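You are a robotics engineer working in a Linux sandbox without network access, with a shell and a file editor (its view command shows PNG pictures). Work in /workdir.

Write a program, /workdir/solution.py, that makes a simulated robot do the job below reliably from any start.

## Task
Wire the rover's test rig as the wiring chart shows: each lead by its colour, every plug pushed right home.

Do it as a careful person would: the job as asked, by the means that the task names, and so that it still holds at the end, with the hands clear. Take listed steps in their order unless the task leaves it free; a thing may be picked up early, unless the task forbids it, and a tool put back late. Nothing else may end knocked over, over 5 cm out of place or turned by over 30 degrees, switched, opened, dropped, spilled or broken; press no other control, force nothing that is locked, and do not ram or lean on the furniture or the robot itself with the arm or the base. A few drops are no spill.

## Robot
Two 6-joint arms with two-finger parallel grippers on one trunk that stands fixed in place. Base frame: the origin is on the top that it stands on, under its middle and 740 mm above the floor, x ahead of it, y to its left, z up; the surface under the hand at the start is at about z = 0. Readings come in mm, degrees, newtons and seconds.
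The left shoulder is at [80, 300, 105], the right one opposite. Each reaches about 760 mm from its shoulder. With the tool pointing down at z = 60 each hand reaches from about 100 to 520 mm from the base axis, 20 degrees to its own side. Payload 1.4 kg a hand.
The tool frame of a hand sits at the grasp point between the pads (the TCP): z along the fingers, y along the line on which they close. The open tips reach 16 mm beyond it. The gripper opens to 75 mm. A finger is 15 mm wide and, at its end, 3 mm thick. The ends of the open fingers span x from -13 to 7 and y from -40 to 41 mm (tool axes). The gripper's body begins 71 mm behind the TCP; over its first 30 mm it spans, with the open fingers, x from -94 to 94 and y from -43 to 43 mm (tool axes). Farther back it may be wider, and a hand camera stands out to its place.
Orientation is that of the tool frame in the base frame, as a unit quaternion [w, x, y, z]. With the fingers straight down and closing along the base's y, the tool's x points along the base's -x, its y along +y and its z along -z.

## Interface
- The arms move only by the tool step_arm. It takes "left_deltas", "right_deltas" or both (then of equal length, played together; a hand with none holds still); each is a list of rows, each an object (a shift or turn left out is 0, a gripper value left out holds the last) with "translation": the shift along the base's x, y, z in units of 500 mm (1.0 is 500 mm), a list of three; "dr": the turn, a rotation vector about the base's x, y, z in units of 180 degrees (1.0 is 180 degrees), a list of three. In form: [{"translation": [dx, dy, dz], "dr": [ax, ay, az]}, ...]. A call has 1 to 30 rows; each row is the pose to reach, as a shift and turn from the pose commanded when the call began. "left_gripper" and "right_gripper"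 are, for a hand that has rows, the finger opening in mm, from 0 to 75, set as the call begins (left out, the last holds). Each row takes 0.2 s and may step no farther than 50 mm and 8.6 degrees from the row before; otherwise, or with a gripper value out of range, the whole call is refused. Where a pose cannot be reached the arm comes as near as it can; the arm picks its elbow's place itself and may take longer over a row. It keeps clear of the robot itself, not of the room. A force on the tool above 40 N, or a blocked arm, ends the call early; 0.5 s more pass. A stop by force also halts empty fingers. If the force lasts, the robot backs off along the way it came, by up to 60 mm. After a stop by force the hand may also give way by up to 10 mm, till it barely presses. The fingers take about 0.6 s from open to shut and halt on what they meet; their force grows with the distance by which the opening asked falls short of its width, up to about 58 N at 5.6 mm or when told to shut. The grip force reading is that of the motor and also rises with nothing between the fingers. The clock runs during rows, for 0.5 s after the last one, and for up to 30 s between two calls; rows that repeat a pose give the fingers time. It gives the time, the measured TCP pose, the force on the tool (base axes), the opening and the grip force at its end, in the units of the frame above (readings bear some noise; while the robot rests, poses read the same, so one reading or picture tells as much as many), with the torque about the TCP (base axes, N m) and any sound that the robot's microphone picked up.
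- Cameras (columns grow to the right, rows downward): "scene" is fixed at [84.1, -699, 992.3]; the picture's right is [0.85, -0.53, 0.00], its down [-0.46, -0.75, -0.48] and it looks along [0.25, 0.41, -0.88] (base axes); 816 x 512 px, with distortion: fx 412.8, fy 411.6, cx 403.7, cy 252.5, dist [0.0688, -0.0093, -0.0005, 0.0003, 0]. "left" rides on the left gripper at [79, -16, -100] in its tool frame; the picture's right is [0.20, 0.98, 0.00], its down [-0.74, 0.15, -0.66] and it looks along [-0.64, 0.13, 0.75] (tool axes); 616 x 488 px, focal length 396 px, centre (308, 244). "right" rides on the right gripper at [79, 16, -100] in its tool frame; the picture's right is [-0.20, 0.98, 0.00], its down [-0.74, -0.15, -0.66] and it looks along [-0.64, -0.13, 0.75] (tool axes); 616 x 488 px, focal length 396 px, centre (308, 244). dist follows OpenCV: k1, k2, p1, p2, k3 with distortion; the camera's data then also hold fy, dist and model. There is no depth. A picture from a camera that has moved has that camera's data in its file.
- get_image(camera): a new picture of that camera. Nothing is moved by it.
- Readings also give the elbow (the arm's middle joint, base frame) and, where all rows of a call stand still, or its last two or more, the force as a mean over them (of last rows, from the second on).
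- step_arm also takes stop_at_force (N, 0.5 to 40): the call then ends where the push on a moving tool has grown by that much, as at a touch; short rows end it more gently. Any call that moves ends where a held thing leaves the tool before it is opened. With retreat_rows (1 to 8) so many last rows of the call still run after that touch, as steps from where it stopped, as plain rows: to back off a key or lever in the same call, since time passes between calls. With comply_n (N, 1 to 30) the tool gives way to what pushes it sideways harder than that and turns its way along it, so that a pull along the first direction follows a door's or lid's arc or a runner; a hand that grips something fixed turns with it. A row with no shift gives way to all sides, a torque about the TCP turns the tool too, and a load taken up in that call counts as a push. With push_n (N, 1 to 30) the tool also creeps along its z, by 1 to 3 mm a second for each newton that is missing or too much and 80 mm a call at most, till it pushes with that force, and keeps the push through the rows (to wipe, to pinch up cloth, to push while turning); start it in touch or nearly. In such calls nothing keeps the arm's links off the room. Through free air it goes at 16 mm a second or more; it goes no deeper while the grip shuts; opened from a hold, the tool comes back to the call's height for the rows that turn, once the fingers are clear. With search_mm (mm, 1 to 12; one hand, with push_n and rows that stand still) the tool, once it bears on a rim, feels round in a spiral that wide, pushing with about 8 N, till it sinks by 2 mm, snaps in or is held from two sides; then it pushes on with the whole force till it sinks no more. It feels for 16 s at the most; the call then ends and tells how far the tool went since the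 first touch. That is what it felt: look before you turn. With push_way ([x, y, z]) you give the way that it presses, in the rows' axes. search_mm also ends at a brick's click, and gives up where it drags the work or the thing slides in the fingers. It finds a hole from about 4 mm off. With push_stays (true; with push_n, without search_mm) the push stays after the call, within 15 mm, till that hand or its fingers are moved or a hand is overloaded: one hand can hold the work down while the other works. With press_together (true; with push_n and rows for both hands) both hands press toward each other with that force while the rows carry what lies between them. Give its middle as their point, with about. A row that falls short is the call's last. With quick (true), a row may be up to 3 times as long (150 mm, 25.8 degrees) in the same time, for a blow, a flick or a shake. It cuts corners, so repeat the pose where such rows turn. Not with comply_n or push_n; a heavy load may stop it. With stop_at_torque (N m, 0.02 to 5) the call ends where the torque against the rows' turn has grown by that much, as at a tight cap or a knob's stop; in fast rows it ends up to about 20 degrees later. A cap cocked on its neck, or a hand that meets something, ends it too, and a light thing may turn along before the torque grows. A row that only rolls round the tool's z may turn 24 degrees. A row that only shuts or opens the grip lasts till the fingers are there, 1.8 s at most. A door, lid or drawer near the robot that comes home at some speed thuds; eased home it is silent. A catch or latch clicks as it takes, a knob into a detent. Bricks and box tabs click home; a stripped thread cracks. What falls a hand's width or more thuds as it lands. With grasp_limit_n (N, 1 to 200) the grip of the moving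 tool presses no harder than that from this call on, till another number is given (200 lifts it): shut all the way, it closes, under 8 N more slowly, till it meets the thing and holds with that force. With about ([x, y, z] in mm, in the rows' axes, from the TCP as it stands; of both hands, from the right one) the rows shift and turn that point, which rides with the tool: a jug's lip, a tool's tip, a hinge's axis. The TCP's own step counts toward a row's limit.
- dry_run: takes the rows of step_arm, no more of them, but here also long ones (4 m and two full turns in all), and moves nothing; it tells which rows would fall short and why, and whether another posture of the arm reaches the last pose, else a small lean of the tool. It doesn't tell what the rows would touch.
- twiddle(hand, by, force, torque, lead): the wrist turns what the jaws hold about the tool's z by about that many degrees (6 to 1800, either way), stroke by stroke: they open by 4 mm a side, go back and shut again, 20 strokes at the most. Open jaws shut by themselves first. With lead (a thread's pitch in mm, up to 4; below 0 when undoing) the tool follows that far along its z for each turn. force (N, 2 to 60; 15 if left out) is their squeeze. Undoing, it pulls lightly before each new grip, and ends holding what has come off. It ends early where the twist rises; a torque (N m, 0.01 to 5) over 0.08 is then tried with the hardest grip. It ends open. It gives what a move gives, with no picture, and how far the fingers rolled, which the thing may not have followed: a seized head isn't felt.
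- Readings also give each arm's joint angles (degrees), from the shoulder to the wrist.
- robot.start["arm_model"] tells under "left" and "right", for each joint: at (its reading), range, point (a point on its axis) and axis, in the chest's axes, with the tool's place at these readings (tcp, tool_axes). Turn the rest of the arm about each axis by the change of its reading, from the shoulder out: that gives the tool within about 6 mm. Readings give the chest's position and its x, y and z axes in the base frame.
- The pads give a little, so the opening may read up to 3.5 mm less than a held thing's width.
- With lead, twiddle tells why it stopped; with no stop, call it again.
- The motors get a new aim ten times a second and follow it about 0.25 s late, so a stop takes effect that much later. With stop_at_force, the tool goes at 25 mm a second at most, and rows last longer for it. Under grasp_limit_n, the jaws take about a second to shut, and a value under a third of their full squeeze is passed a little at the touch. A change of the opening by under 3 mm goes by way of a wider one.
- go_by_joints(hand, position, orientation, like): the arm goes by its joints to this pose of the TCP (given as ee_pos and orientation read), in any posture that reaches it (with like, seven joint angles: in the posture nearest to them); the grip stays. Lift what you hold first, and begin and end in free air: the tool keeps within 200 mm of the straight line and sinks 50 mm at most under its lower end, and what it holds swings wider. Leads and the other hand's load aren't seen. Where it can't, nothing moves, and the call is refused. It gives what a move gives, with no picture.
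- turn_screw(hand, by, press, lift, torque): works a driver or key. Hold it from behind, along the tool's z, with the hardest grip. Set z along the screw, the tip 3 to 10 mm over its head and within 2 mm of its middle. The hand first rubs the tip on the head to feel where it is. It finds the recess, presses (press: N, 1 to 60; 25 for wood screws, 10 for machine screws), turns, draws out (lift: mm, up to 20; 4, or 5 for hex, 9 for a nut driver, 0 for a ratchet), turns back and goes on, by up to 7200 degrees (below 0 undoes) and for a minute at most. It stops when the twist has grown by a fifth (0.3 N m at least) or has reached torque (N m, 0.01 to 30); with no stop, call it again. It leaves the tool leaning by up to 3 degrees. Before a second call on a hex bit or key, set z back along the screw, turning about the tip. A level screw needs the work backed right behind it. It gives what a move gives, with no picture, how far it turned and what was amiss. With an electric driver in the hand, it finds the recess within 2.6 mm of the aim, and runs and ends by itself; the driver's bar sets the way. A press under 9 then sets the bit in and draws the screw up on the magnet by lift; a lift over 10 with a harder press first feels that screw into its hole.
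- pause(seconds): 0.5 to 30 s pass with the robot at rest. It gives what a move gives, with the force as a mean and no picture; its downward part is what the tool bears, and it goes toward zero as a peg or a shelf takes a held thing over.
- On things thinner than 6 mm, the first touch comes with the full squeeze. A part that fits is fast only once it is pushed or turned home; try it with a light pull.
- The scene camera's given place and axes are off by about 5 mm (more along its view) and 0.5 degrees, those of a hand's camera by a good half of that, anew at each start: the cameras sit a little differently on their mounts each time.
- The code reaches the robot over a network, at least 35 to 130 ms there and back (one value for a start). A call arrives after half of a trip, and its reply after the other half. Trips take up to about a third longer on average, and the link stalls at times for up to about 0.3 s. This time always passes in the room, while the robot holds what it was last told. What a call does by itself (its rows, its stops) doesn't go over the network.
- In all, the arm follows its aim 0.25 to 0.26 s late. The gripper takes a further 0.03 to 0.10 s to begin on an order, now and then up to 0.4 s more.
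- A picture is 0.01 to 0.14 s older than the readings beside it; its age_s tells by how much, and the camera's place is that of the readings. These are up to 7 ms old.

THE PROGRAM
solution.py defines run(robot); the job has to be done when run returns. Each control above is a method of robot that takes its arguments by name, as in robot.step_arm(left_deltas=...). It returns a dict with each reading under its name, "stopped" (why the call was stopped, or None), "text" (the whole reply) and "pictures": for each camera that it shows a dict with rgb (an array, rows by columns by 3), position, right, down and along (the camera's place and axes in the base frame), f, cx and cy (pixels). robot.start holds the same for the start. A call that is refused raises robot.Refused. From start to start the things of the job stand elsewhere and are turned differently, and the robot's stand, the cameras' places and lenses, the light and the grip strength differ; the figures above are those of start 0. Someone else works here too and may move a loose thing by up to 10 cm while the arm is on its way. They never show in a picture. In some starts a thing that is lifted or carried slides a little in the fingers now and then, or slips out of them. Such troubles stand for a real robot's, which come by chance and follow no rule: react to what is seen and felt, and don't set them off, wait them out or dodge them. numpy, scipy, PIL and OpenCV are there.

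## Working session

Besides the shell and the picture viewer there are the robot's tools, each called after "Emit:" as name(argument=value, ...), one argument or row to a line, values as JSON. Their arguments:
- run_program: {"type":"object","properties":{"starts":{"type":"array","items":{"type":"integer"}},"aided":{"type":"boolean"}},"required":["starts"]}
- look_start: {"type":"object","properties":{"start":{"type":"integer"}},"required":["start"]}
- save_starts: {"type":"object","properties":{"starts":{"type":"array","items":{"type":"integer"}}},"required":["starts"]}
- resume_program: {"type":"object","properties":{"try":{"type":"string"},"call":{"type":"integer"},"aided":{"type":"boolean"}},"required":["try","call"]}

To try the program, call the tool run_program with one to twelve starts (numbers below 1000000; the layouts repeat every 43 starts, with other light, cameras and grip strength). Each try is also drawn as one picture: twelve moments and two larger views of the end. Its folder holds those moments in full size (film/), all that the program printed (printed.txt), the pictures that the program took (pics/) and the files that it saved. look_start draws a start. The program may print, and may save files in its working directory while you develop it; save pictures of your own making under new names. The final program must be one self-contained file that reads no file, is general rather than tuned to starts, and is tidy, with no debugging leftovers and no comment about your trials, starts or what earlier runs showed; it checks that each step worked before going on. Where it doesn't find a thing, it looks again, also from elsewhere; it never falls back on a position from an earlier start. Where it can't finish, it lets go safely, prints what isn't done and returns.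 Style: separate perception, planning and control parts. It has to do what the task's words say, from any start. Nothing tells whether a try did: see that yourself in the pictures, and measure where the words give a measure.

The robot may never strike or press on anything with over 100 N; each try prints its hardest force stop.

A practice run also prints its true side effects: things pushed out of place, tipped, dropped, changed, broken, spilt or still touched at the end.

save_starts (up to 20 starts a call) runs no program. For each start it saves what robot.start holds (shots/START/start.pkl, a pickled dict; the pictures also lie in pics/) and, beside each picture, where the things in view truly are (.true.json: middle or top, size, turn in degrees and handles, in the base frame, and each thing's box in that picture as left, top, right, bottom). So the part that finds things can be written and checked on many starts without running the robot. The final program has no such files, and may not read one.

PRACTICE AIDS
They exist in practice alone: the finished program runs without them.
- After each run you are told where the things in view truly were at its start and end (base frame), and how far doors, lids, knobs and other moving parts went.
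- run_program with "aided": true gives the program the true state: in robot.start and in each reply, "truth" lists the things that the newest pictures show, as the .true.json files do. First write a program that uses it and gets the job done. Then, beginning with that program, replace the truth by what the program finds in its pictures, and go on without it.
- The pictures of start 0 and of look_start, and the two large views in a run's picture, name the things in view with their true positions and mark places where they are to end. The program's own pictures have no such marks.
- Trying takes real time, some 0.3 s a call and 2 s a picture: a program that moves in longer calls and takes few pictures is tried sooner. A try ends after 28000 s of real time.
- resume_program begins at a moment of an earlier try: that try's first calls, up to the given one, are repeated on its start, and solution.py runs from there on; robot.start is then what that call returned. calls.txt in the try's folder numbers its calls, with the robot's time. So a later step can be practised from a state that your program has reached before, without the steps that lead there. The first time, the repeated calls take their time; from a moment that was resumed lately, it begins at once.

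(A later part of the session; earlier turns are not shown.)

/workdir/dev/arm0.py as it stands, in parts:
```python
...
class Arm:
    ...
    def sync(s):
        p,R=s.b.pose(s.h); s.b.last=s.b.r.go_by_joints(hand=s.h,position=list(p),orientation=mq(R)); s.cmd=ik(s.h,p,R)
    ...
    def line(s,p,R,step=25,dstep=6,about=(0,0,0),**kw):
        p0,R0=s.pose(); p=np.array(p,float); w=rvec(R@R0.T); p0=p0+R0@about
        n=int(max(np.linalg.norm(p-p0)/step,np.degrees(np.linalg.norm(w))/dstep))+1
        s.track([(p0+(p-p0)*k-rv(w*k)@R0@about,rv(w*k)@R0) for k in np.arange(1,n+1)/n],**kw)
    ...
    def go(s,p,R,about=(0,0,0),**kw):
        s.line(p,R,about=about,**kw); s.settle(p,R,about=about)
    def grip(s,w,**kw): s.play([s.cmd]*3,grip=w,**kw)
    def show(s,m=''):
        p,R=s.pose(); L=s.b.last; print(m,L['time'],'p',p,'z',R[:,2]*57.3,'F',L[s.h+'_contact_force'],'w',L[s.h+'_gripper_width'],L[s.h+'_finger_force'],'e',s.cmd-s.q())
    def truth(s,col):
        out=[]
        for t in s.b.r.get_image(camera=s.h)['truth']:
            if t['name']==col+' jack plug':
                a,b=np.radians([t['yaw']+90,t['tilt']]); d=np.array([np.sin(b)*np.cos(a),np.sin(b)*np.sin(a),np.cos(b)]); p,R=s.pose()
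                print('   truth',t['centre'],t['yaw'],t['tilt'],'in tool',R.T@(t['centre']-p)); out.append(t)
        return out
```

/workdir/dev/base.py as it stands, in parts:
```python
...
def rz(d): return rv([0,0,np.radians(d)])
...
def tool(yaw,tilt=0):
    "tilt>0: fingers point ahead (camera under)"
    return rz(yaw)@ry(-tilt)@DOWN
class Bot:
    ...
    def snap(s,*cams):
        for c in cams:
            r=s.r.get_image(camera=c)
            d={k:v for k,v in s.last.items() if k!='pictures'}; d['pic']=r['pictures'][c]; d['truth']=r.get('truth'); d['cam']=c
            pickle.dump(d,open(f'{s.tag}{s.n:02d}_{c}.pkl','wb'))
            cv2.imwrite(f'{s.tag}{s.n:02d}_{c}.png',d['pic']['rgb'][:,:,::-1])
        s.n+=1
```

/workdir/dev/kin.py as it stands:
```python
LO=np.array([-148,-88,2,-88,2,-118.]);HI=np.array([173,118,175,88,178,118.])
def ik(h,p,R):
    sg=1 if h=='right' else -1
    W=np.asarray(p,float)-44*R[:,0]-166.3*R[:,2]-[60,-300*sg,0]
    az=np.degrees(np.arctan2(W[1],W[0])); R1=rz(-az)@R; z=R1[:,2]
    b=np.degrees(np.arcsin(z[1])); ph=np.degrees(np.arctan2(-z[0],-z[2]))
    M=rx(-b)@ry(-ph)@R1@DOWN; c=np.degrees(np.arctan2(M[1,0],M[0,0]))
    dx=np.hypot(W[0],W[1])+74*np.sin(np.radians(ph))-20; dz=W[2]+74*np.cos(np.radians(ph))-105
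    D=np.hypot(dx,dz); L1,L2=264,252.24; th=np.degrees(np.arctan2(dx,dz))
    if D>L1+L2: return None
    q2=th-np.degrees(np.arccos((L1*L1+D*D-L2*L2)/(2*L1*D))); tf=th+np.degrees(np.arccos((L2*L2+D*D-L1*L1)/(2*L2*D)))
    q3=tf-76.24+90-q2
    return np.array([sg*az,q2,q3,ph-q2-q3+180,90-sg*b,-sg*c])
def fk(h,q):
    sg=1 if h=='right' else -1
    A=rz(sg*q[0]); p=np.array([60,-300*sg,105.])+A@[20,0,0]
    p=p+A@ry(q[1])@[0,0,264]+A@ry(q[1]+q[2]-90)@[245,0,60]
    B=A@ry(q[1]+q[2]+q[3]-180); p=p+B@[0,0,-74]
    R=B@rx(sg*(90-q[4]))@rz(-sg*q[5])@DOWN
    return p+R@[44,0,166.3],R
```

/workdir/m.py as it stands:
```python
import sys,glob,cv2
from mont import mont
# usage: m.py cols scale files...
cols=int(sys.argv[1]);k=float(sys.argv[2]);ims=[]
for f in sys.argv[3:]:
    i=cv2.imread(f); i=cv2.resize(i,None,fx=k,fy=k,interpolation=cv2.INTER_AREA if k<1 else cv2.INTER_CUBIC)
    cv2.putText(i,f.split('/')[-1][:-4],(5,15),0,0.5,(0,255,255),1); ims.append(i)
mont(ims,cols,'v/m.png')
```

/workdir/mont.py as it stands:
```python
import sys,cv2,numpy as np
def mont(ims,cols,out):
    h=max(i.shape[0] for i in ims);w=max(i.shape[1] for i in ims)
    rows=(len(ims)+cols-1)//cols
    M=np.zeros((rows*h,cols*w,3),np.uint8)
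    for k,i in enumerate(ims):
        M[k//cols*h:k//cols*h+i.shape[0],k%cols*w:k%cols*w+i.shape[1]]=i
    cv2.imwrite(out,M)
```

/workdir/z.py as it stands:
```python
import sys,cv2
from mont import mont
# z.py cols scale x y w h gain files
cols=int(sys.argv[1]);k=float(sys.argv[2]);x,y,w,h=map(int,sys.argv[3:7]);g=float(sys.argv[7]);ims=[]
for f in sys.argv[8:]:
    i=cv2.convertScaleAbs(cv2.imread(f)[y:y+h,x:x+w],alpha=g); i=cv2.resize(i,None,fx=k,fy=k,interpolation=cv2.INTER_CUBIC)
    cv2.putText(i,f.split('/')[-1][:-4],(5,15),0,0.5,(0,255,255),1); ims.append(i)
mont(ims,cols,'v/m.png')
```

```bash
cd /workdir; cat runs/009_start12/printed.txt | head -20; python3 m.py 3 1 runs/009_start12/e*.png
```

```text
   settle 3 [-0.5  2.  -0.3]
 6.9 p [ 191.9 -584.9   46.1] z [-23.1  -7.2 -51.9] F [0.1, 0.0, -4.2] w 24.5 0.2 e [ 0.3 -1.5 -1.2  1.  -0.8 -0.6]
down 8.0 p [ 189.4 -585.    35.7] z [-23.6  -6.7 -51.8] F [0.2, 0.8, 2.2] w 24.5 0.1 e [-0.2  0.9  1.  -1.4  0.7 -0.7]
down 8.8 p [ 191.3 -585.3   32.5] z [-23.4  -7.  -51.9] F [-0.9, -0.9, 3.8] w 24.5 0.1 e [ 0.4  0.7  0.9 -1.   0.7 -0.6]
down 9.7 p [ 191.1 -584.5   28.8] z [-23.3  -7.  -51.9] F [0.0, -0.6, 3.1] w 24.5 0.1 e [ 0.3  1.1  0.6 -0.8  0.7 -0.5]
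down 10.6 p [ 191.6 -587.    27. ] z [-23.   -7.3 -52. ] F [-4.1, 4.5, 0.4] w 24.5 0.1 e [-0.2  1.2 -1.1 -0.6  0.7  0.7]
down 11.4 p [ 192.9 -586.2   24.9] z [-23.2  -7.4 -51.9] F [0.4, -1.2, 4.5] w 24.5 0.1 e [ 0.2  1.   1.2 -1.   0.6  0.4]
down 12.2 p [ 191.5 -587.2   24.5] z [-23.1  -7.4 -51.9] F [2.7, 0.1, 6.8] w 24.5 0.3 e [-0.2  1.4  1.4 -1.4  0.5 -0.7]
shut 16.4 p [ 190.6 -586.6   24.4] z [-23.5  -7.4 -51.7] F [3.2, 0.2, 6.1] w 11.8 11.7 e [-0.3  1.3  1.2 -1.5  0.3 -0.7]
   truth [184.0, -586.0, 6.0] -73.0 90 in tool [-2.4  2.5 19.2]
   truth [477.0, -494.0, 6.0] -72.0 90 in tool [-279.7   -0.6 -112.8]
   settle 3 [ 1.1 -0.8  0. ]
   truth [188.0, -588.0, 76.0] -72.0 89 in tool [-3.7  1.5 20.8]
   truth [464.0, -498.0, 6.0] -72.0 90 in tool [-296.7    0.5  -37. ]
   settle 3 [-0.3  0.1 -0.4]
   truth [229.0, -451.0, 102.0] -85.0 65 in tool [ 0.7 -1.2 17.6]
   truth [490.0, -494.0, 6.0] -106.0 90 in tool [-260.3  -45.6  112.9]
   settle 2 [0.3 0.  0.3]
   truth [233.0, -200.0, 104.0] -175.0 65 in tool [ 0.   2.7 16.3]
   truth [372.0, -417.0, 7.0] -134.0 83 in tool [-214.9  145.3  112.8]
```

View /workdir/v/m.png

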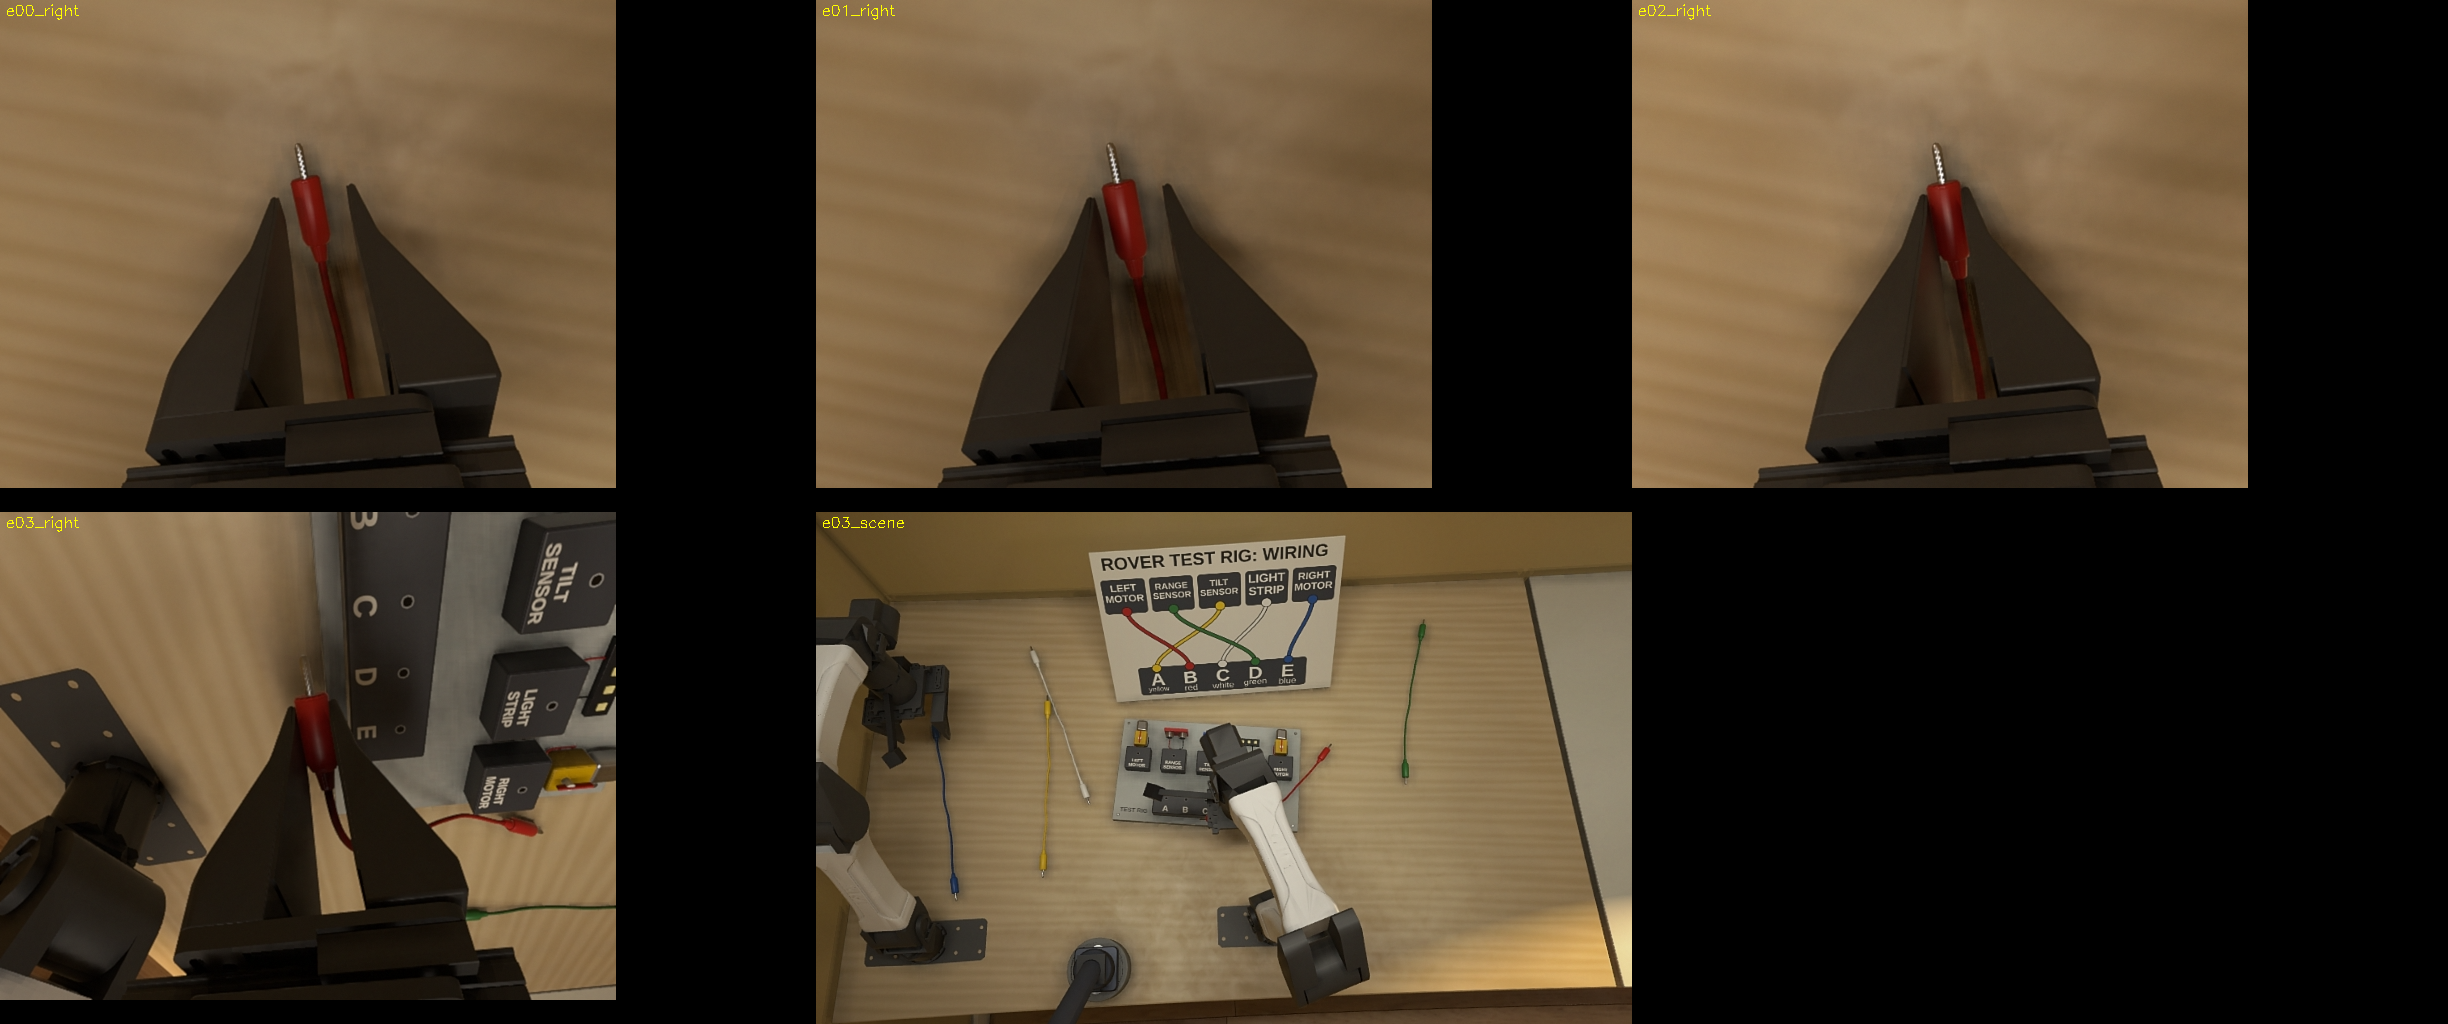

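```bash
cd /workdir; cat > dev/e7.py <<'E'
def run(robot):
    b=Bot(robot); A=Arm(b,'right',[1,.15,-1.33,1.78,.54,-2.9]); A.sync()
    C=np.array([279,-187.5,0]); Rr=rz(-96); g=np.array([0,0,16.])
    def at(u,v,z): return C+Rr@[u,v,z]
    A.go(at(215,0,90),tool(-96,15),about=g)
    A.go(at(198,0,27),tool(-96,15),about=g); A.truth('red'); b.snap('right')
    for i,(u,z) in enumerate([(192,27),(187,28),(182,30),(177,31),(172,32),(167,32),(163,32)]):
        A.line(at(u,0,z),tool(-96,15-2.5*i),about=g); A.show(f'u {u}'); A.truth('red')
        if i%2==0: b.snap('right')
    A.go(at(175,0,60),tool(-96,0),about=g); A.truth('red'); b.snap('right')
E
cat dev/base.py dev/kin.py dev/arm0.py dev/e7.py > solution.py
```

```text
(no output)
```

Emit:
resume_program(
  try="009_start12",
  call=37,
  aided=true,
)

```text
start 12: the program ran to its end; ended at 57 s after 37 calls; force stops 0; side effects: rig red lead a is still touched; picture: runs/010_start12/film.png
truly, at the start (base frame, mm): yellow patch lead middle [338.0, 108.0, 3.0]; yellow jack plug middle [184.0, 108.0, 6.0], turned -90.0 degrees; yellow jack plug middle [490.0, 112.0, 6.0], turned -88.0 degrees; red patch lead middle [331.0, -541.0, 3.0]; red jack plug middle [186.0, -589.0, 6.0], turned -72.0 degrees; red jack plug middle [477.0, -494.0, 6.0], turned -72.0 degrees; white patch lead middle [457.0, 88.0, 3.0]; white jack plug middle [314.0, 36.0, 6.0], turned -70.0 degrees; white jack plug middle [601.0, 142.0, 6.0], turned -70.0 degrees; green patch lead middle [478.0, -595.0, 3.0]; green jack plug middle [328.0, -564.0, 6.0], turned -96.0 degrees; green jack plug middle [625.0, -636.0, 6.0], turned -106.0 degrees; blue patch lead middle [301.0, 290.0, 3.0]; blue jack plug middle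 [151.0, 260.0, 6.0], turned -78.0 degrees; blue jack plug middle [451.0, 322.0, 6.0], turned -78.0 degrees; test rig middle [339.0, -196.0, 22.0], turned -96.0 degrees
truly, at the end (base frame, mm): yellow patch lead middle [338.0, 108.0, 3.0]; yellow jack plug middle [184.0, 108.0, 6.0], turned -90.0 degrees; yellow jack plug middle [490.0, 112.0, 6.0], turned -88.0 degrees; red patch lead middle [290.0, -470.0, 42.0]; red jack plug middle [260.0, -365.0, 59.0], turned 178.0 degrees; red jack plug middle [385.0, -439.0, 6.0], turned -32.0 degrees; white patch lead middle [457.0, 88.0, 3.0]; white jack plug middle [314.0, 36.0, 6.0], turned -70.0 degrees; white jack plug middle [601.0, 142.0, 6.0], turned -70.0 degrees; green patch lead middle [478.0, -595.0, 3.0]; green jack plug middle [328.0, -564.0, 6.0], turned -96.0 degrees; green jack plug middle [625.0, -636.0, 6.0], turned -106.0 degrees; blue patch lead middle [301.0, 290.0, 3.0]; blue jack plug middle [151.0, 260.0, 6.0], turned -78.0 degrees; blue jack plug middle [451.0, 322.0, 6.0], turned -78.0 degrees; test rig middle [339.0, -196.0, 22.0], turned -96.0 degrees
   settle 3 [-1.3  1.  -2.6]
   settle 3 [-3.   1.7 -1.9]
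   truth [253.0, -383.0, 25.0] -180.0 51 in tool [-0.6 -2.1 16.2]
   truth [384.0, -438.0, 6.0] -31.0 90 in tool [-36.7 134.   43.3]
u 192 45.6 p [ 259.1 -374.    42.7] z [ -1.5 -14.8 -55.3] F [-0.4, -2.8, -3.9] w 11.7 12.6 e [ 0.3 -1.  -1.1  0.7  0.6  1. ]
   truth [258.0, -379.0, 28.0] -180.0 51 in tool [-1.1 -0.6 15.5]
   truth [384.0, -438.0, 6.0] -31.0 90 in tool [-40.1 130.6  48.8]
u 187 46.9 p [ 258.3 -373.3   41.5] z [ -1.8 -13.3 -55.7] F [-4.5, 2.3, -2.7] w 11.7 11.5 e [-0.3  1.  -1.3  1.  -1.7 -0.8]
   truth [257.0, -378.0, 26.0] 180.0 52 in tool [-1.  -0.6 16.2]
   truth [384.0, -438.0, 6.0] -31.0 90 in tool [-41.  132.3  45.4]
u 182 47.9 p [ 259.3 -373.6   43.4] z [ -1.9 -12.1 -56. ] F [-5.3, 2.2, -3.4] w 11.7 11.8 e [-0.2  0.5 -1.1  1.3 -2.9 -0.9]
   truth [258.0, -378.0, 27.0] 179.0 53 in tool [-1.  -0.7 17. ]
   truth [384.0, -438.0, 6.0] -31.0 90 in tool [-41.1 131.5  46. ]
u 177 49.1 p [ 260.  -373.3   46.1] z [ -1.3 -11.1 -56.2] F [1.6, -1.9, -4.2] w 11.7 12.0 e [-0.3 -1.  -1.   1.6 -4.3 -0.9]
   truth [260.0, -376.0, 31.0] 179.0 55 in tool [ 0.3  0.3 15.4]
   truth [384.0, -439.0, 6.0] -31.0 90 in tool [-42.4 130.6  49.3]
u 172 50.3 p [ 261.1 -358.9   46. ] z [ -1.2  -5.7 -57. ] F [-4.5, 4.5, -2.1] w 11.7 11.7 e [-0.7  0.6 -0.9  0.7 -1.5 -1.1]
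   truth [260.0, -360.0, 30.0] 179.0 60 in tool [ 0.4 -0.8 16. ]
   truth [384.0, -438.0, 6.0] -31.0 90 in tool [-61.2 131.2  45. ]
u 167 51.5 p [ 261.6 -354.6   47.6] z [ -0.7  -3.1 -57.2] F [-4.2, 3.5, -2.6] w 11.7 11.7 e [-0.6  0.2 -0.6  0.5 -1.3 -0.9]
   truth [261.0, -356.0, 31.0] 178.0 62 in tool [-0.5 -0.3 16.7]
   truth [384.0, -438.0, 6.0] -31.0 90 in tool [-67.8 130.8  44.5]
u 163 52.5 p [ 259.6 -350.8   46.2] z [ -0.9  -0.3 -57.3] F [1.5, 2.5, 2.3] w 11.7 11.1 e [-0.3  0.9  0.9  0.4 -1.2 -1. ]
   truth [259.0, -352.0, 29.0] 178.0 65 in tool [-1.1 -0.2 17.2]
   truth [383.0, -438.0, 6.0] -31.0 90 in tool [-72.6 132.9  38.8]
   settle 3 [-0.3 -0.1  0.2]
   truth [259.0, -365.0, 59.0] 178.0 65 in tool [-3.4 -1.2 17.2]
   truth [385.0, -439.0, 6.0] -32.0 90 in tool [-64.  131.6  70.8]
```

```bash
cd /workdir; head -12 runs/010_start12/printed.txt; python3 m.py 3 0.8 runs/010_start12/e*.png
```

```text
   settle 3 [-1.3  1.  -2.6]
   settle 3 [-3.   1.7 -1.9]
   truth [253.0, -383.0, 25.0] -180.0 51 in tool [-0.6 -2.1 16.2]
   truth [384.0, -438.0, 6.0] -31.0 90 in tool [-36.7 134.   43.3]
u 192 45.6 p [ 259.1 -374.    42.7] z [ -1.5 -14.8 -55.3] F [-0.4, -2.8, -3.9] w 11.7 12.6 e [ 0.3 -1.  -1.1  0.7  0.6  1. ]
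   truth [258.0, -379.0, 28.0] -180.0 51 in tool [-1.1 -0.6 15.5]
   truth [384.0, -438.0, 6.0] -31.0 90 in tool [-40.1 130.6  48.8]
u 187 46.9 p [ 258.3 -373.3   41.5] z [ -1.8 -13.3 -55.7] F [-4.5, 2.3, -2.7] w 11.7 11.5 e [-0.3  1.  -1.3  1.  -1.7 -0.8]
   truth [257.0, -378.0, 26.0] 180.0 52 in tool [-1.  -0.6 16.2]
   truth [384.0, -438.0, 6.0] -31.0 90 in tool [-41.  132.3  45.4]
u 182 47.9 p [ 259.3 -373.6   43.4] z [ -1.9 -12.1 -56. ] F [-5.3, 2.2, -3.4] w 11.7 11.8 e [-0.2  0.5 -1.1  1.3 -2.9 -0.9]
   truth [258.0, -378.0, 27.0] 179.0 53 in tool [-1.  -0.7 17. ]
```

View /workdir/v/m.png

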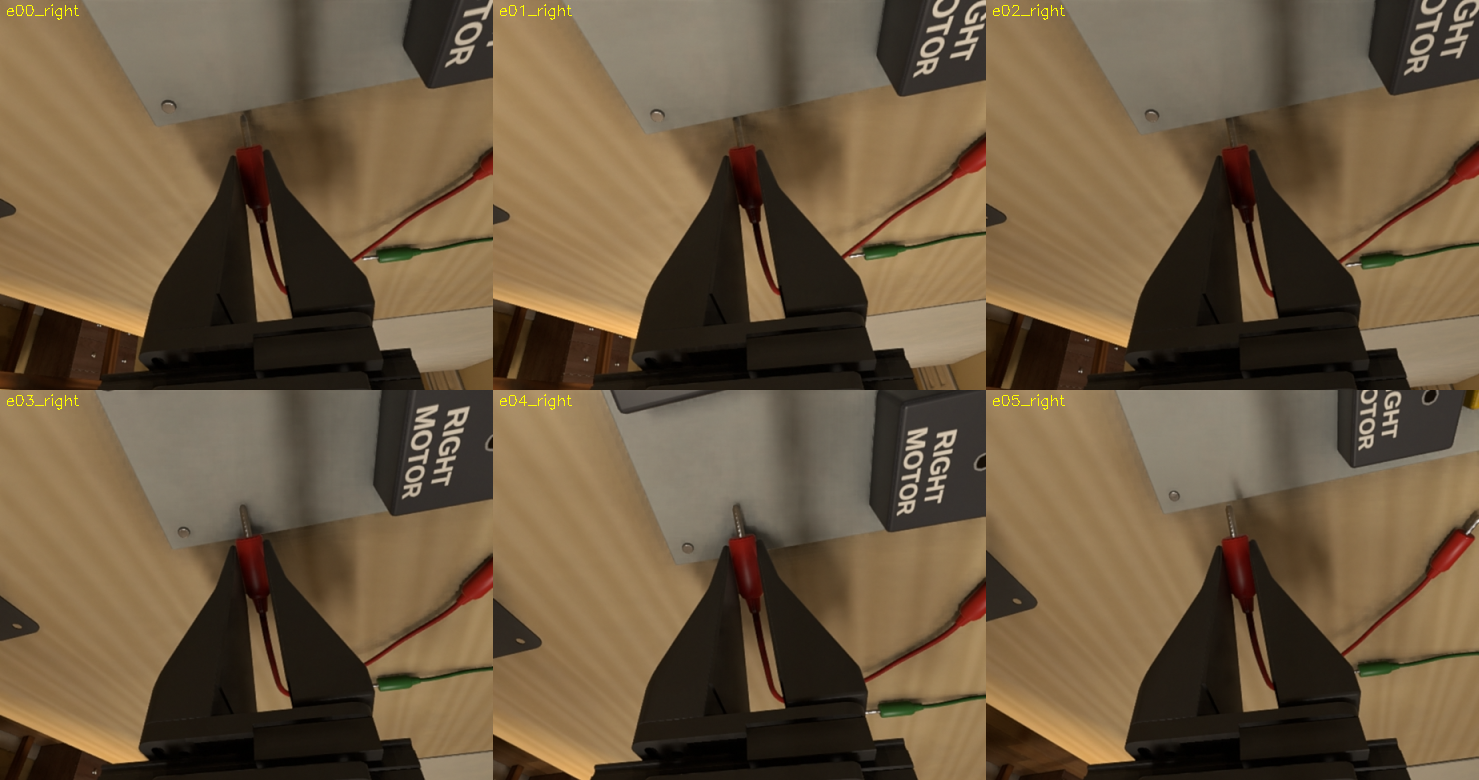

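```bash
cd /workdir; cat > dev/e7.py <<'E'
def run(robot):
    b=Bot(robot); A=Arm(b,'right',[1,.15,-1.33,1.78,.54,-2.9]); A.sync()
    C=np.array([279,-187.5,0]); Rr=rz(-96); g=np.array([0,0,16.])
    def at(u,v,z): return C+Rr@[u,v,z]
    A.go(at(215,0,90),tool(-96,20),about=g)
    A.go(at(200,0,24),tool(-96,20),about=g); A.truth('red'); b.snap('right')
    A.grip(0,grasp_limit_n=2.5); A.show('light'); A.truth('red')
    for i,(u,z) in enumerate([(192,24),(187,25),(182,26),(177,28),(172,29),(167,30),(163,30),(158,30),(153,30)]):
        A.line(at(u,0,z),tool(-96,20-2.5*i),about=g); A.show(f'u {u}'); A.truth('red')
        if i%2==0: b.snap('right')
    A.grip(0,grasp_limit_n=20); A.show('firm')
    A.go(at(175,0,60),tool(-96,0),about=g); A.truth('red'); b.snap('right')
E
sed -i "s/            if t\['name'\]==col+' jack plug':/            if t['name']==col+' jack plug' and (every or np.linalg.norm(t['centre']-s.pose()[0])<50):/; s/def truth(s,col)/def truth(s,col,every=False)/" dev/arm0.py
cat dev/base.py dev/kin.py dev/arm0.py dev/e7.py > solution.py
```

```text
(no output)
```

Emit:
resume_program(
  try="009_start12",
  call=37,
  aided=true,
)

```text
start 12: the program ran to its end; ended at 64 s after 46 calls; force stops 0; side effects: rig red lead a is still touched; rig red lead is still touched; picture: runs/011_start12/film.png
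truly, at the start (base frame, mm): yellow patch lead middle [338.0, 108.0, 3.0]; yellow jack plug middle [184.0, 108.0, 6.0], turned -90.0 degrees; yellow jack plug middle [490.0, 112.0, 6.0], turned -88.0 degrees; red patch lead middle [331.0, -541.0, 3.0]; red jack plug middle [186.0, -589.0, 6.0], turned -72.0 degrees; red jack plug middle [477.0, -494.0, 6.0], turned -72.0 degrees; white patch lead middle [457.0, 88.0, 3.0]; white jack plug middle [314.0, 36.0, 6.0], turned -70.0 degrees; white jack plug middle [601.0, 142.0, 6.0], turned -70.0 degrees; green patch lead middle [478.0, -595.0, 3.0]; green jack plug middle [328.0, -564.0, 6.0], turned -96.0 degrees; green jack plug middle [625.0, -636.0, 6.0], turned -106.0 degrees; blue patch lead middle [301.0, 290.0, 3.0]; blue jack plug middle [151.0, 260.0, 6.0], turned -78.0 degrees; blue jack plug middle [451.0, 322.0, 6.0], turned -78.0 degrees; test rig middle [339.0, -196.0, 22.0], turned -96.0 degrees
truly, at the end (base frame, mm): yellow patch lead middle [338.0, 108.0, 3.0]; yellow jack plug middle [184.0, 108.0, 6.0], turned -90.0 degrees; yellow jack plug middle [490.0, 112.0, 6.0], turned -88.0 degrees; red patch lead middle [290.0, -448.0, 73.0]; red jack plug middle [258.0, -370.0, 58.0], turned -177.0 degrees; red jack plug middle [386.0, -438.0, 8.0], turned -92.0 degrees; white patch lead middle [457.0, 88.0, 3.0]; white jack plug middle [314.0, 36.0, 6.0], turned -70.0 degrees; white jack plug middle [601.0, 142.0, 6.0], turned -70.0 degrees; green patch lead middle [478.0, -595.0, 3.0]; green jack plug middle [328.0, -564.0, 6.0], turned -96.0 degrees; green jack plug middle [625.0, -636.0, 6.0], turned -106.0 degrees; blue patch lead middle [301.0, 290.0, 3.0]; blue jack plug middle [151.0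, 260.0, 6.0], turned -78.0 degrees; blue jack plug middle [451.0, 322.0, 6.0], turned -78.0 degrees; test rig middle [339.0, -195.0, 22.0], turned -96.0 degrees
   settle 3 [-1.   0.3 -3. ]
   settle 3 [0.7 0.1 1.7]
   truth [257.0, -387.0, 26.0] -180.0 46 in tool [-0.9 -1.8 16. ]
light 46.3 p [ 260.1 -380.8   41.3] z [ -1.8 -19.6 -53.8] F [0.2, -0.3, -3.8] w 12.0 6.3 e [ 0.2 -0.8 -0.7 -0.9 -0.6  0.5]
   truth [258.0, -387.0, 26.0] -180.0 46 in tool [-0.7 -1.5 16.6]
u 192 47.3 p [ 259.9 -371.9   38.6] z [ -1.6 -19.6 -53.8] F [4.7, -2.7, 0.3] w 12.0 6.7 e [ 0.  -0.6  0.7  1.   0.6  0.9]
   truth [257.0, -377.0, 23.0] -179.0 46 in tool [ 0.4 -2.5 16.5]
u 187 48.5 p [ 259.1 -371.5   38. ] z [ -2.6 -18.2 -54.3] F [-4.7, 1.7, -2.1] w 12.0 7.1 e [-0.6  0.5 -1.1  0.8 -1.9 -1.3]
   truth [258.0, -376.0, 23.0] -180.0 47 in tool [ 0.4 -0.4 15.7]
u 182 49.5 p [ 260.  -371.3   41.5] z [ -1.9 -17.1 -54.7] F [0.6, 0.7, -4.8] w 12.0 6.8 e [-0.6 -1.1 -1.   1.  -3.1 -1.2]
   truth [258.0, -377.0, 26.0] 180.0 48 in tool [-0.9 -1.3 16.6]
u 177 50.8 p [ 260.  -371.2   41.9] z [ -2.3 -15.6 -55.1] F [-5.4, 0.6, -3.1] w 12.0 6.8 e [-0.3  0.7 -1.   1.3 -4.1 -1.2]
   truth [258.0, -377.0, 26.0] 179.0 49 in tool [-1.4 -1.1 17. ]
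u 172 52.5 p [ 260.  -368.7   46.2] z [ -1.3 -13.7 -55.6] F [0.1, -1.2, -4.2] w 12.1 6.6 e [-0.1 -0.6 -1.   1.2 -4.4 -0.8]
   truth [259.0, -375.0, 30.0] 179.0 42 in tool [-2.3 -0.3 17.2]
u 167 53.9 p [ 261.2 -366.2   44.5] z [ -2.  -11.6 -56.1] F [-4.1, 0.4, -1.8] w 12.1 6.3 e [-0.1  0.5 -0.6  1.2 -5.  -1. ]
   truth [260.0, -373.0, 28.0] 180.0 35 in tool [-3.3 -0.2 17.5]
u 163 55.1 p [ 262.  -359.2   47.3] z [ -0.6  -8.4 -56.7] F [5.6, -1.2, 2.1] w 12.1 6.6 e [-0.2 -0.5  1.1  1.1 -3.8 -1.2]
   truth [261.0, -367.0, 29.0] -179.0 19 in tool [-5.1 -0.2 19.2]
u 158 56.5 p [ 260.7 -355.7   44.1] z [ -1.2  -5.6 -57. ] F [-1.1, -0.1, 3.7] w 12.0 6.0 e [ 0.2  1.   1.1  1.1 -3.8 -0.7]
   truth [260.0, -365.0, 26.0] -179.0 14 in tool [-7.4  0.6 18.9]
u 153 57.5 p [ 260.9 -354.4   44.2] z [ -0.8  -4.4 -57.1] F [-1.8, -1.2, 3.7] w 12.1 5.8 e [ 0.1  1.4  1.1  1.3 -5.  -0.8]
   truth [260.0, -364.0, 26.0] -178.0 12 in tool [-8.2  0.3 18.9]
firm 59.1 p [ 261.  -353.    44.2] z [ -0.8  -3.6 -57.2] F [-2.6, -0.5, 4.9] w 11.6 19.6 e [ 0.3  1.2  1.1  1.2 -4.2 -0.5]
   settle 3 [-0.2  0.3  0.4]
   truth [258.0, -370.0, 57.0] -177.0 14 in tool [-8.9 -1.6 19.4]
```

```bash
cd /workdir; python3 z.py 7 1.6 230 120 160 260 1.5 runs/011_start12/e*.png
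```

```text
(no output)
```

View /workdir/v/m.png

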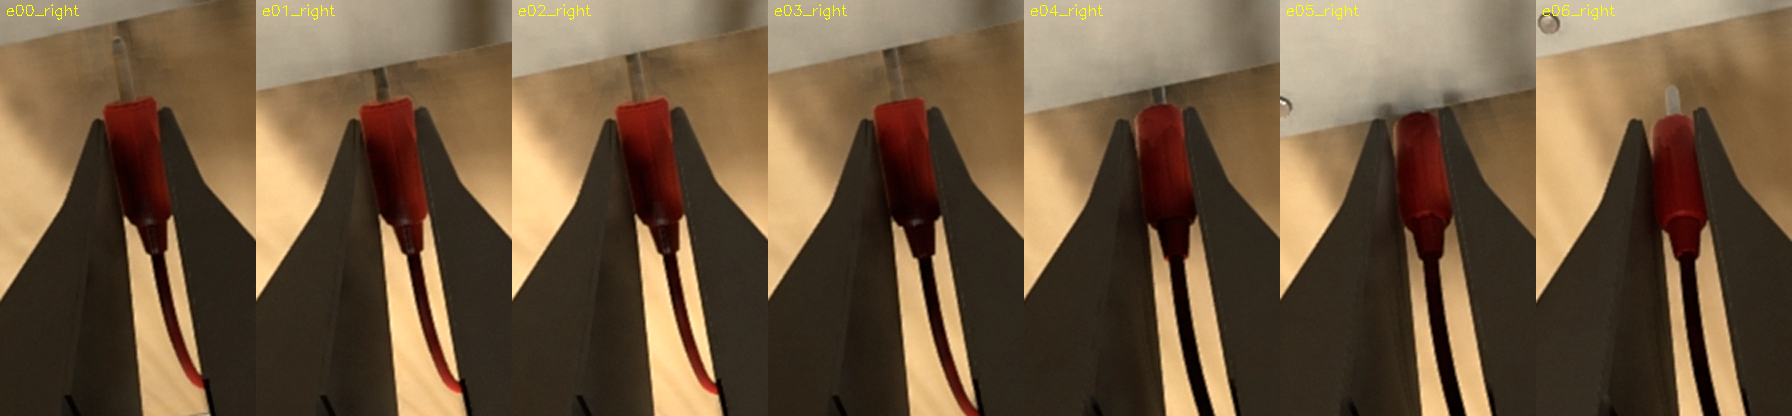

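```bash
cd /workdir; cat > dev/e8.py <<'E'
def run(robot):
    b=Bot(robot); A=Arm(b,'right',[1,.15,-1.33,1.78,.54,-2.9]); A.sync()
    C=np.array([279,-187.5,0]); Rr=rz(-96)
    def at(u,v,z): return C+Rr@[u,v,z]
    al=np.radians(14); tip=np.array([-7,0,18.])+25*np.array([np.sin(al),0,np.cos(al)])
    A.grip(0,grasp_limit_n=200); A.show('firm');A.truth('red')
    A.line(at(175,0,100),tool(-96,0),about=tip)
    A.line(at(60,-40,100),tool(-6,14),about=tip)
    A.go(at(-36,0,70),tool(-6,14),about=tip); A.truth('red'); b.snap('right','scene')
    A.go(at(-36,0,50),tool(-6,14),about=tip); A.truth('red'); b.snap('right')
    for z in (46,43,40,37,34,31):
        A.line(at(-36,0,z),tool(-6,14),about=tip); A.show(f'z {z}'); A.truth('red')
        if z in (43,37,31): b.snap('right')
E
cat dev/base.py dev/kin.py dev/arm0.py dev/e8.py > solution.py; tail -1 runs/011_start12/calls.txt
```

```text
83 64.2 s get_image
```

Emit:
resume_program(
  try="011_start12",
  call=83,
  aided=true,
)

```text
start 12: the program ran to its end; ended at 88 s after 35 calls; force stops 0; side effects: rig red lead a is still touched; rig red lead is still touched; picture: runs/012_start12/film.png
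truly, at the start (base frame, mm): yellow patch lead middle [338.0, 108.0, 3.0]; yellow jack plug middle [184.0, 108.0, 6.0], turned -90.0 degrees; yellow jack plug middle [490.0, 112.0, 6.0], turned -88.0 degrees; red patch lead middle [331.0, -541.0, 3.0]; red jack plug middle [186.0, -589.0, 6.0], turned -72.0 degrees; red jack plug middle [477.0, -494.0, 6.0], turned -72.0 degrees; white patch lead middle [457.0, 88.0, 3.0]; white jack plug middle [314.0, 36.0, 6.0], turned -70.0 degrees; white jack plug middle [601.0, 142.0, 6.0], turned -70.0 degrees; green patch lead middle [478.0, -595.0, 3.0]; green jack plug middle [328.0, -564.0, 6.0], turned -96.0 degrees; green jack plug middle [625.0, -636.0, 6.0], turned -106.0 degrees; blue patch lead middle [301.0, 290.0, 3.0]; blue jack plug middle [151.0, 260.0, 6.0], turned -78.0 degrees; blue jack plug middle [451.0, 322.0, 6.0], turned -78.0 degrees; test rig middle [339.0, -196.0, 22.0], turned -96.0 degrees
truly, at the end (base frame, mm): yellow patch lead middle [338.0, 108.0, 3.0]; yellow jack plug middle [184.0, 108.0, 6.0], turned -90.0 degrees; yellow jack plug middle [490.0, 112.0, 6.0], turned -88.0 degrees; red patch lead middle [325.0, -237.0, 73.0]; red jack plug middle [284.0, -153.0, 58.0], turned -88.0 degrees; red jack plug middle [320.0, -371.0, 19.0], turned 179.0 degrees; white patch lead middle [457.0, 88.0, 3.0]; white jack plug middle [314.0, 36.0, 6.0], turned -70.0 degrees; white jack plug middle [601.0, 142.0, 6.0], turned -70.0 degrees; green patch lead middle [478.0, -595.0, 3.0]; green jack plug middle [328.0, -564.0, 6.0], turned -96.0 degrees; green jack plug middle [625.0, -636.0, 6.0], turned -106.0 degrees; blue patch lead middle [301.0, 290.0, 3.0]; blue jack plug middle [151.0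, 260.0, 6.0], turned -78.0 degrees; blue jack plug middle [451.0, 322.0, 6.0], turned -78.0 degrees; test rig middle [339.0, -195.0, 22.0], turned -96.0 degrees
firm 65.6 p [ 260.7 -361.4   77.4] z [  0.2  -0.3 -57.3] F [-0.3, -0.6, -0.4] w 10.9 57.2 e [ 0.  -0.   0.  -0.1  0.  -0.2]
   truth [259.0, -370.0, 58.0] -178.0 16 in tool [-8.7 -0.9 19.5]
   settle 3 [-0.7 -0.7 -2.5]
   truth [284.0, -152.0, 92.0] -88.0 2 in tool [-8.9  0.7 18.9]
   settle 3 [-0.9 -0.6 -1. ]
   truth [284.0, -153.0, 73.0] -88.0 2 in tool [-9.  -0.4 19.5]
z 46 82.3 p [ 268.5 -152.4   84.9] z [ 13.   -2.  -55.8] F [0.3, -0.9, 3.0] w 10.9 56.9 e [ 0.3  0.8  0.8 -1.3 -0.5  0.6]
   truth [283.0, -155.0, 69.0] -88.0 2 in tool [-10.7  -0.8  18.8]
z 43 83.3 p [ 269.4 -151.9   82.9] z [ 13.3  -1.8 -55.7] F [5.5, 3.3, 2.5] w 10.9 56.6 e [ 0.2 -1.2  0.8 -1.1 -0.6  0.5]
   truth [283.0, -154.0, 67.0] -88.0 2 in tool [-9.6 -0.5 18.7]
z 40 84.6 p [ 270.2 -151.4   79.7] z [ 13.4  -1.7 -55.7] F [-0.2, 0.2, 3.9] w 10.9 56.5 e [ 0.2  1.1  0.9 -0.9 -0.6 -0.7]
   truth [284.0, -153.0, 63.0] -88.0 2 in tool [-9.5 -0.  19.5]
z 37 85.6 p [ 270.7 -150.9   77.4] z [ 13.5  -1.5 -55.7] F [0.0, 0.0, 5.1] w 10.9 56.9 e [ 0.2  1.   1.  -0.9 -0.4 -0.5]
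   truth [284.0, -153.0, 62.0] -88.0 2 in tool [-9.5 -0.7 18.1]
z 34 86.8 p [ 270.6 -150.9   76.7] z [ 13.6  -1.6 -55.7] F [-0.3, 0.5, 5.8] w 10.9 57.6 e [ 0.2  1.   1.4 -1.4  0.6  0.8]
   truth [284.0, -153.0, 61.0] -88.0 2 in tool [-9.4 -0.7 18.4]
z 31 87.8 p [ 271.3 -152.2   73.4] z [ 13.7  -1.6 -55.6] F [-0.3, 0.2, 6.8] w 10.9 57.2 e [-0.2  1.3  1.2 -1.2  0.6  0.7]
   truth [284.0, -153.0, 58.0] -88.0 2 in tool [-8.7  0.6 18. ]
```

```bash
cd /workdir; python3 z.py 3 1.6 130 40 380 300 1.5 runs/012_start12/e*right.png
```

```text
(no output)
```

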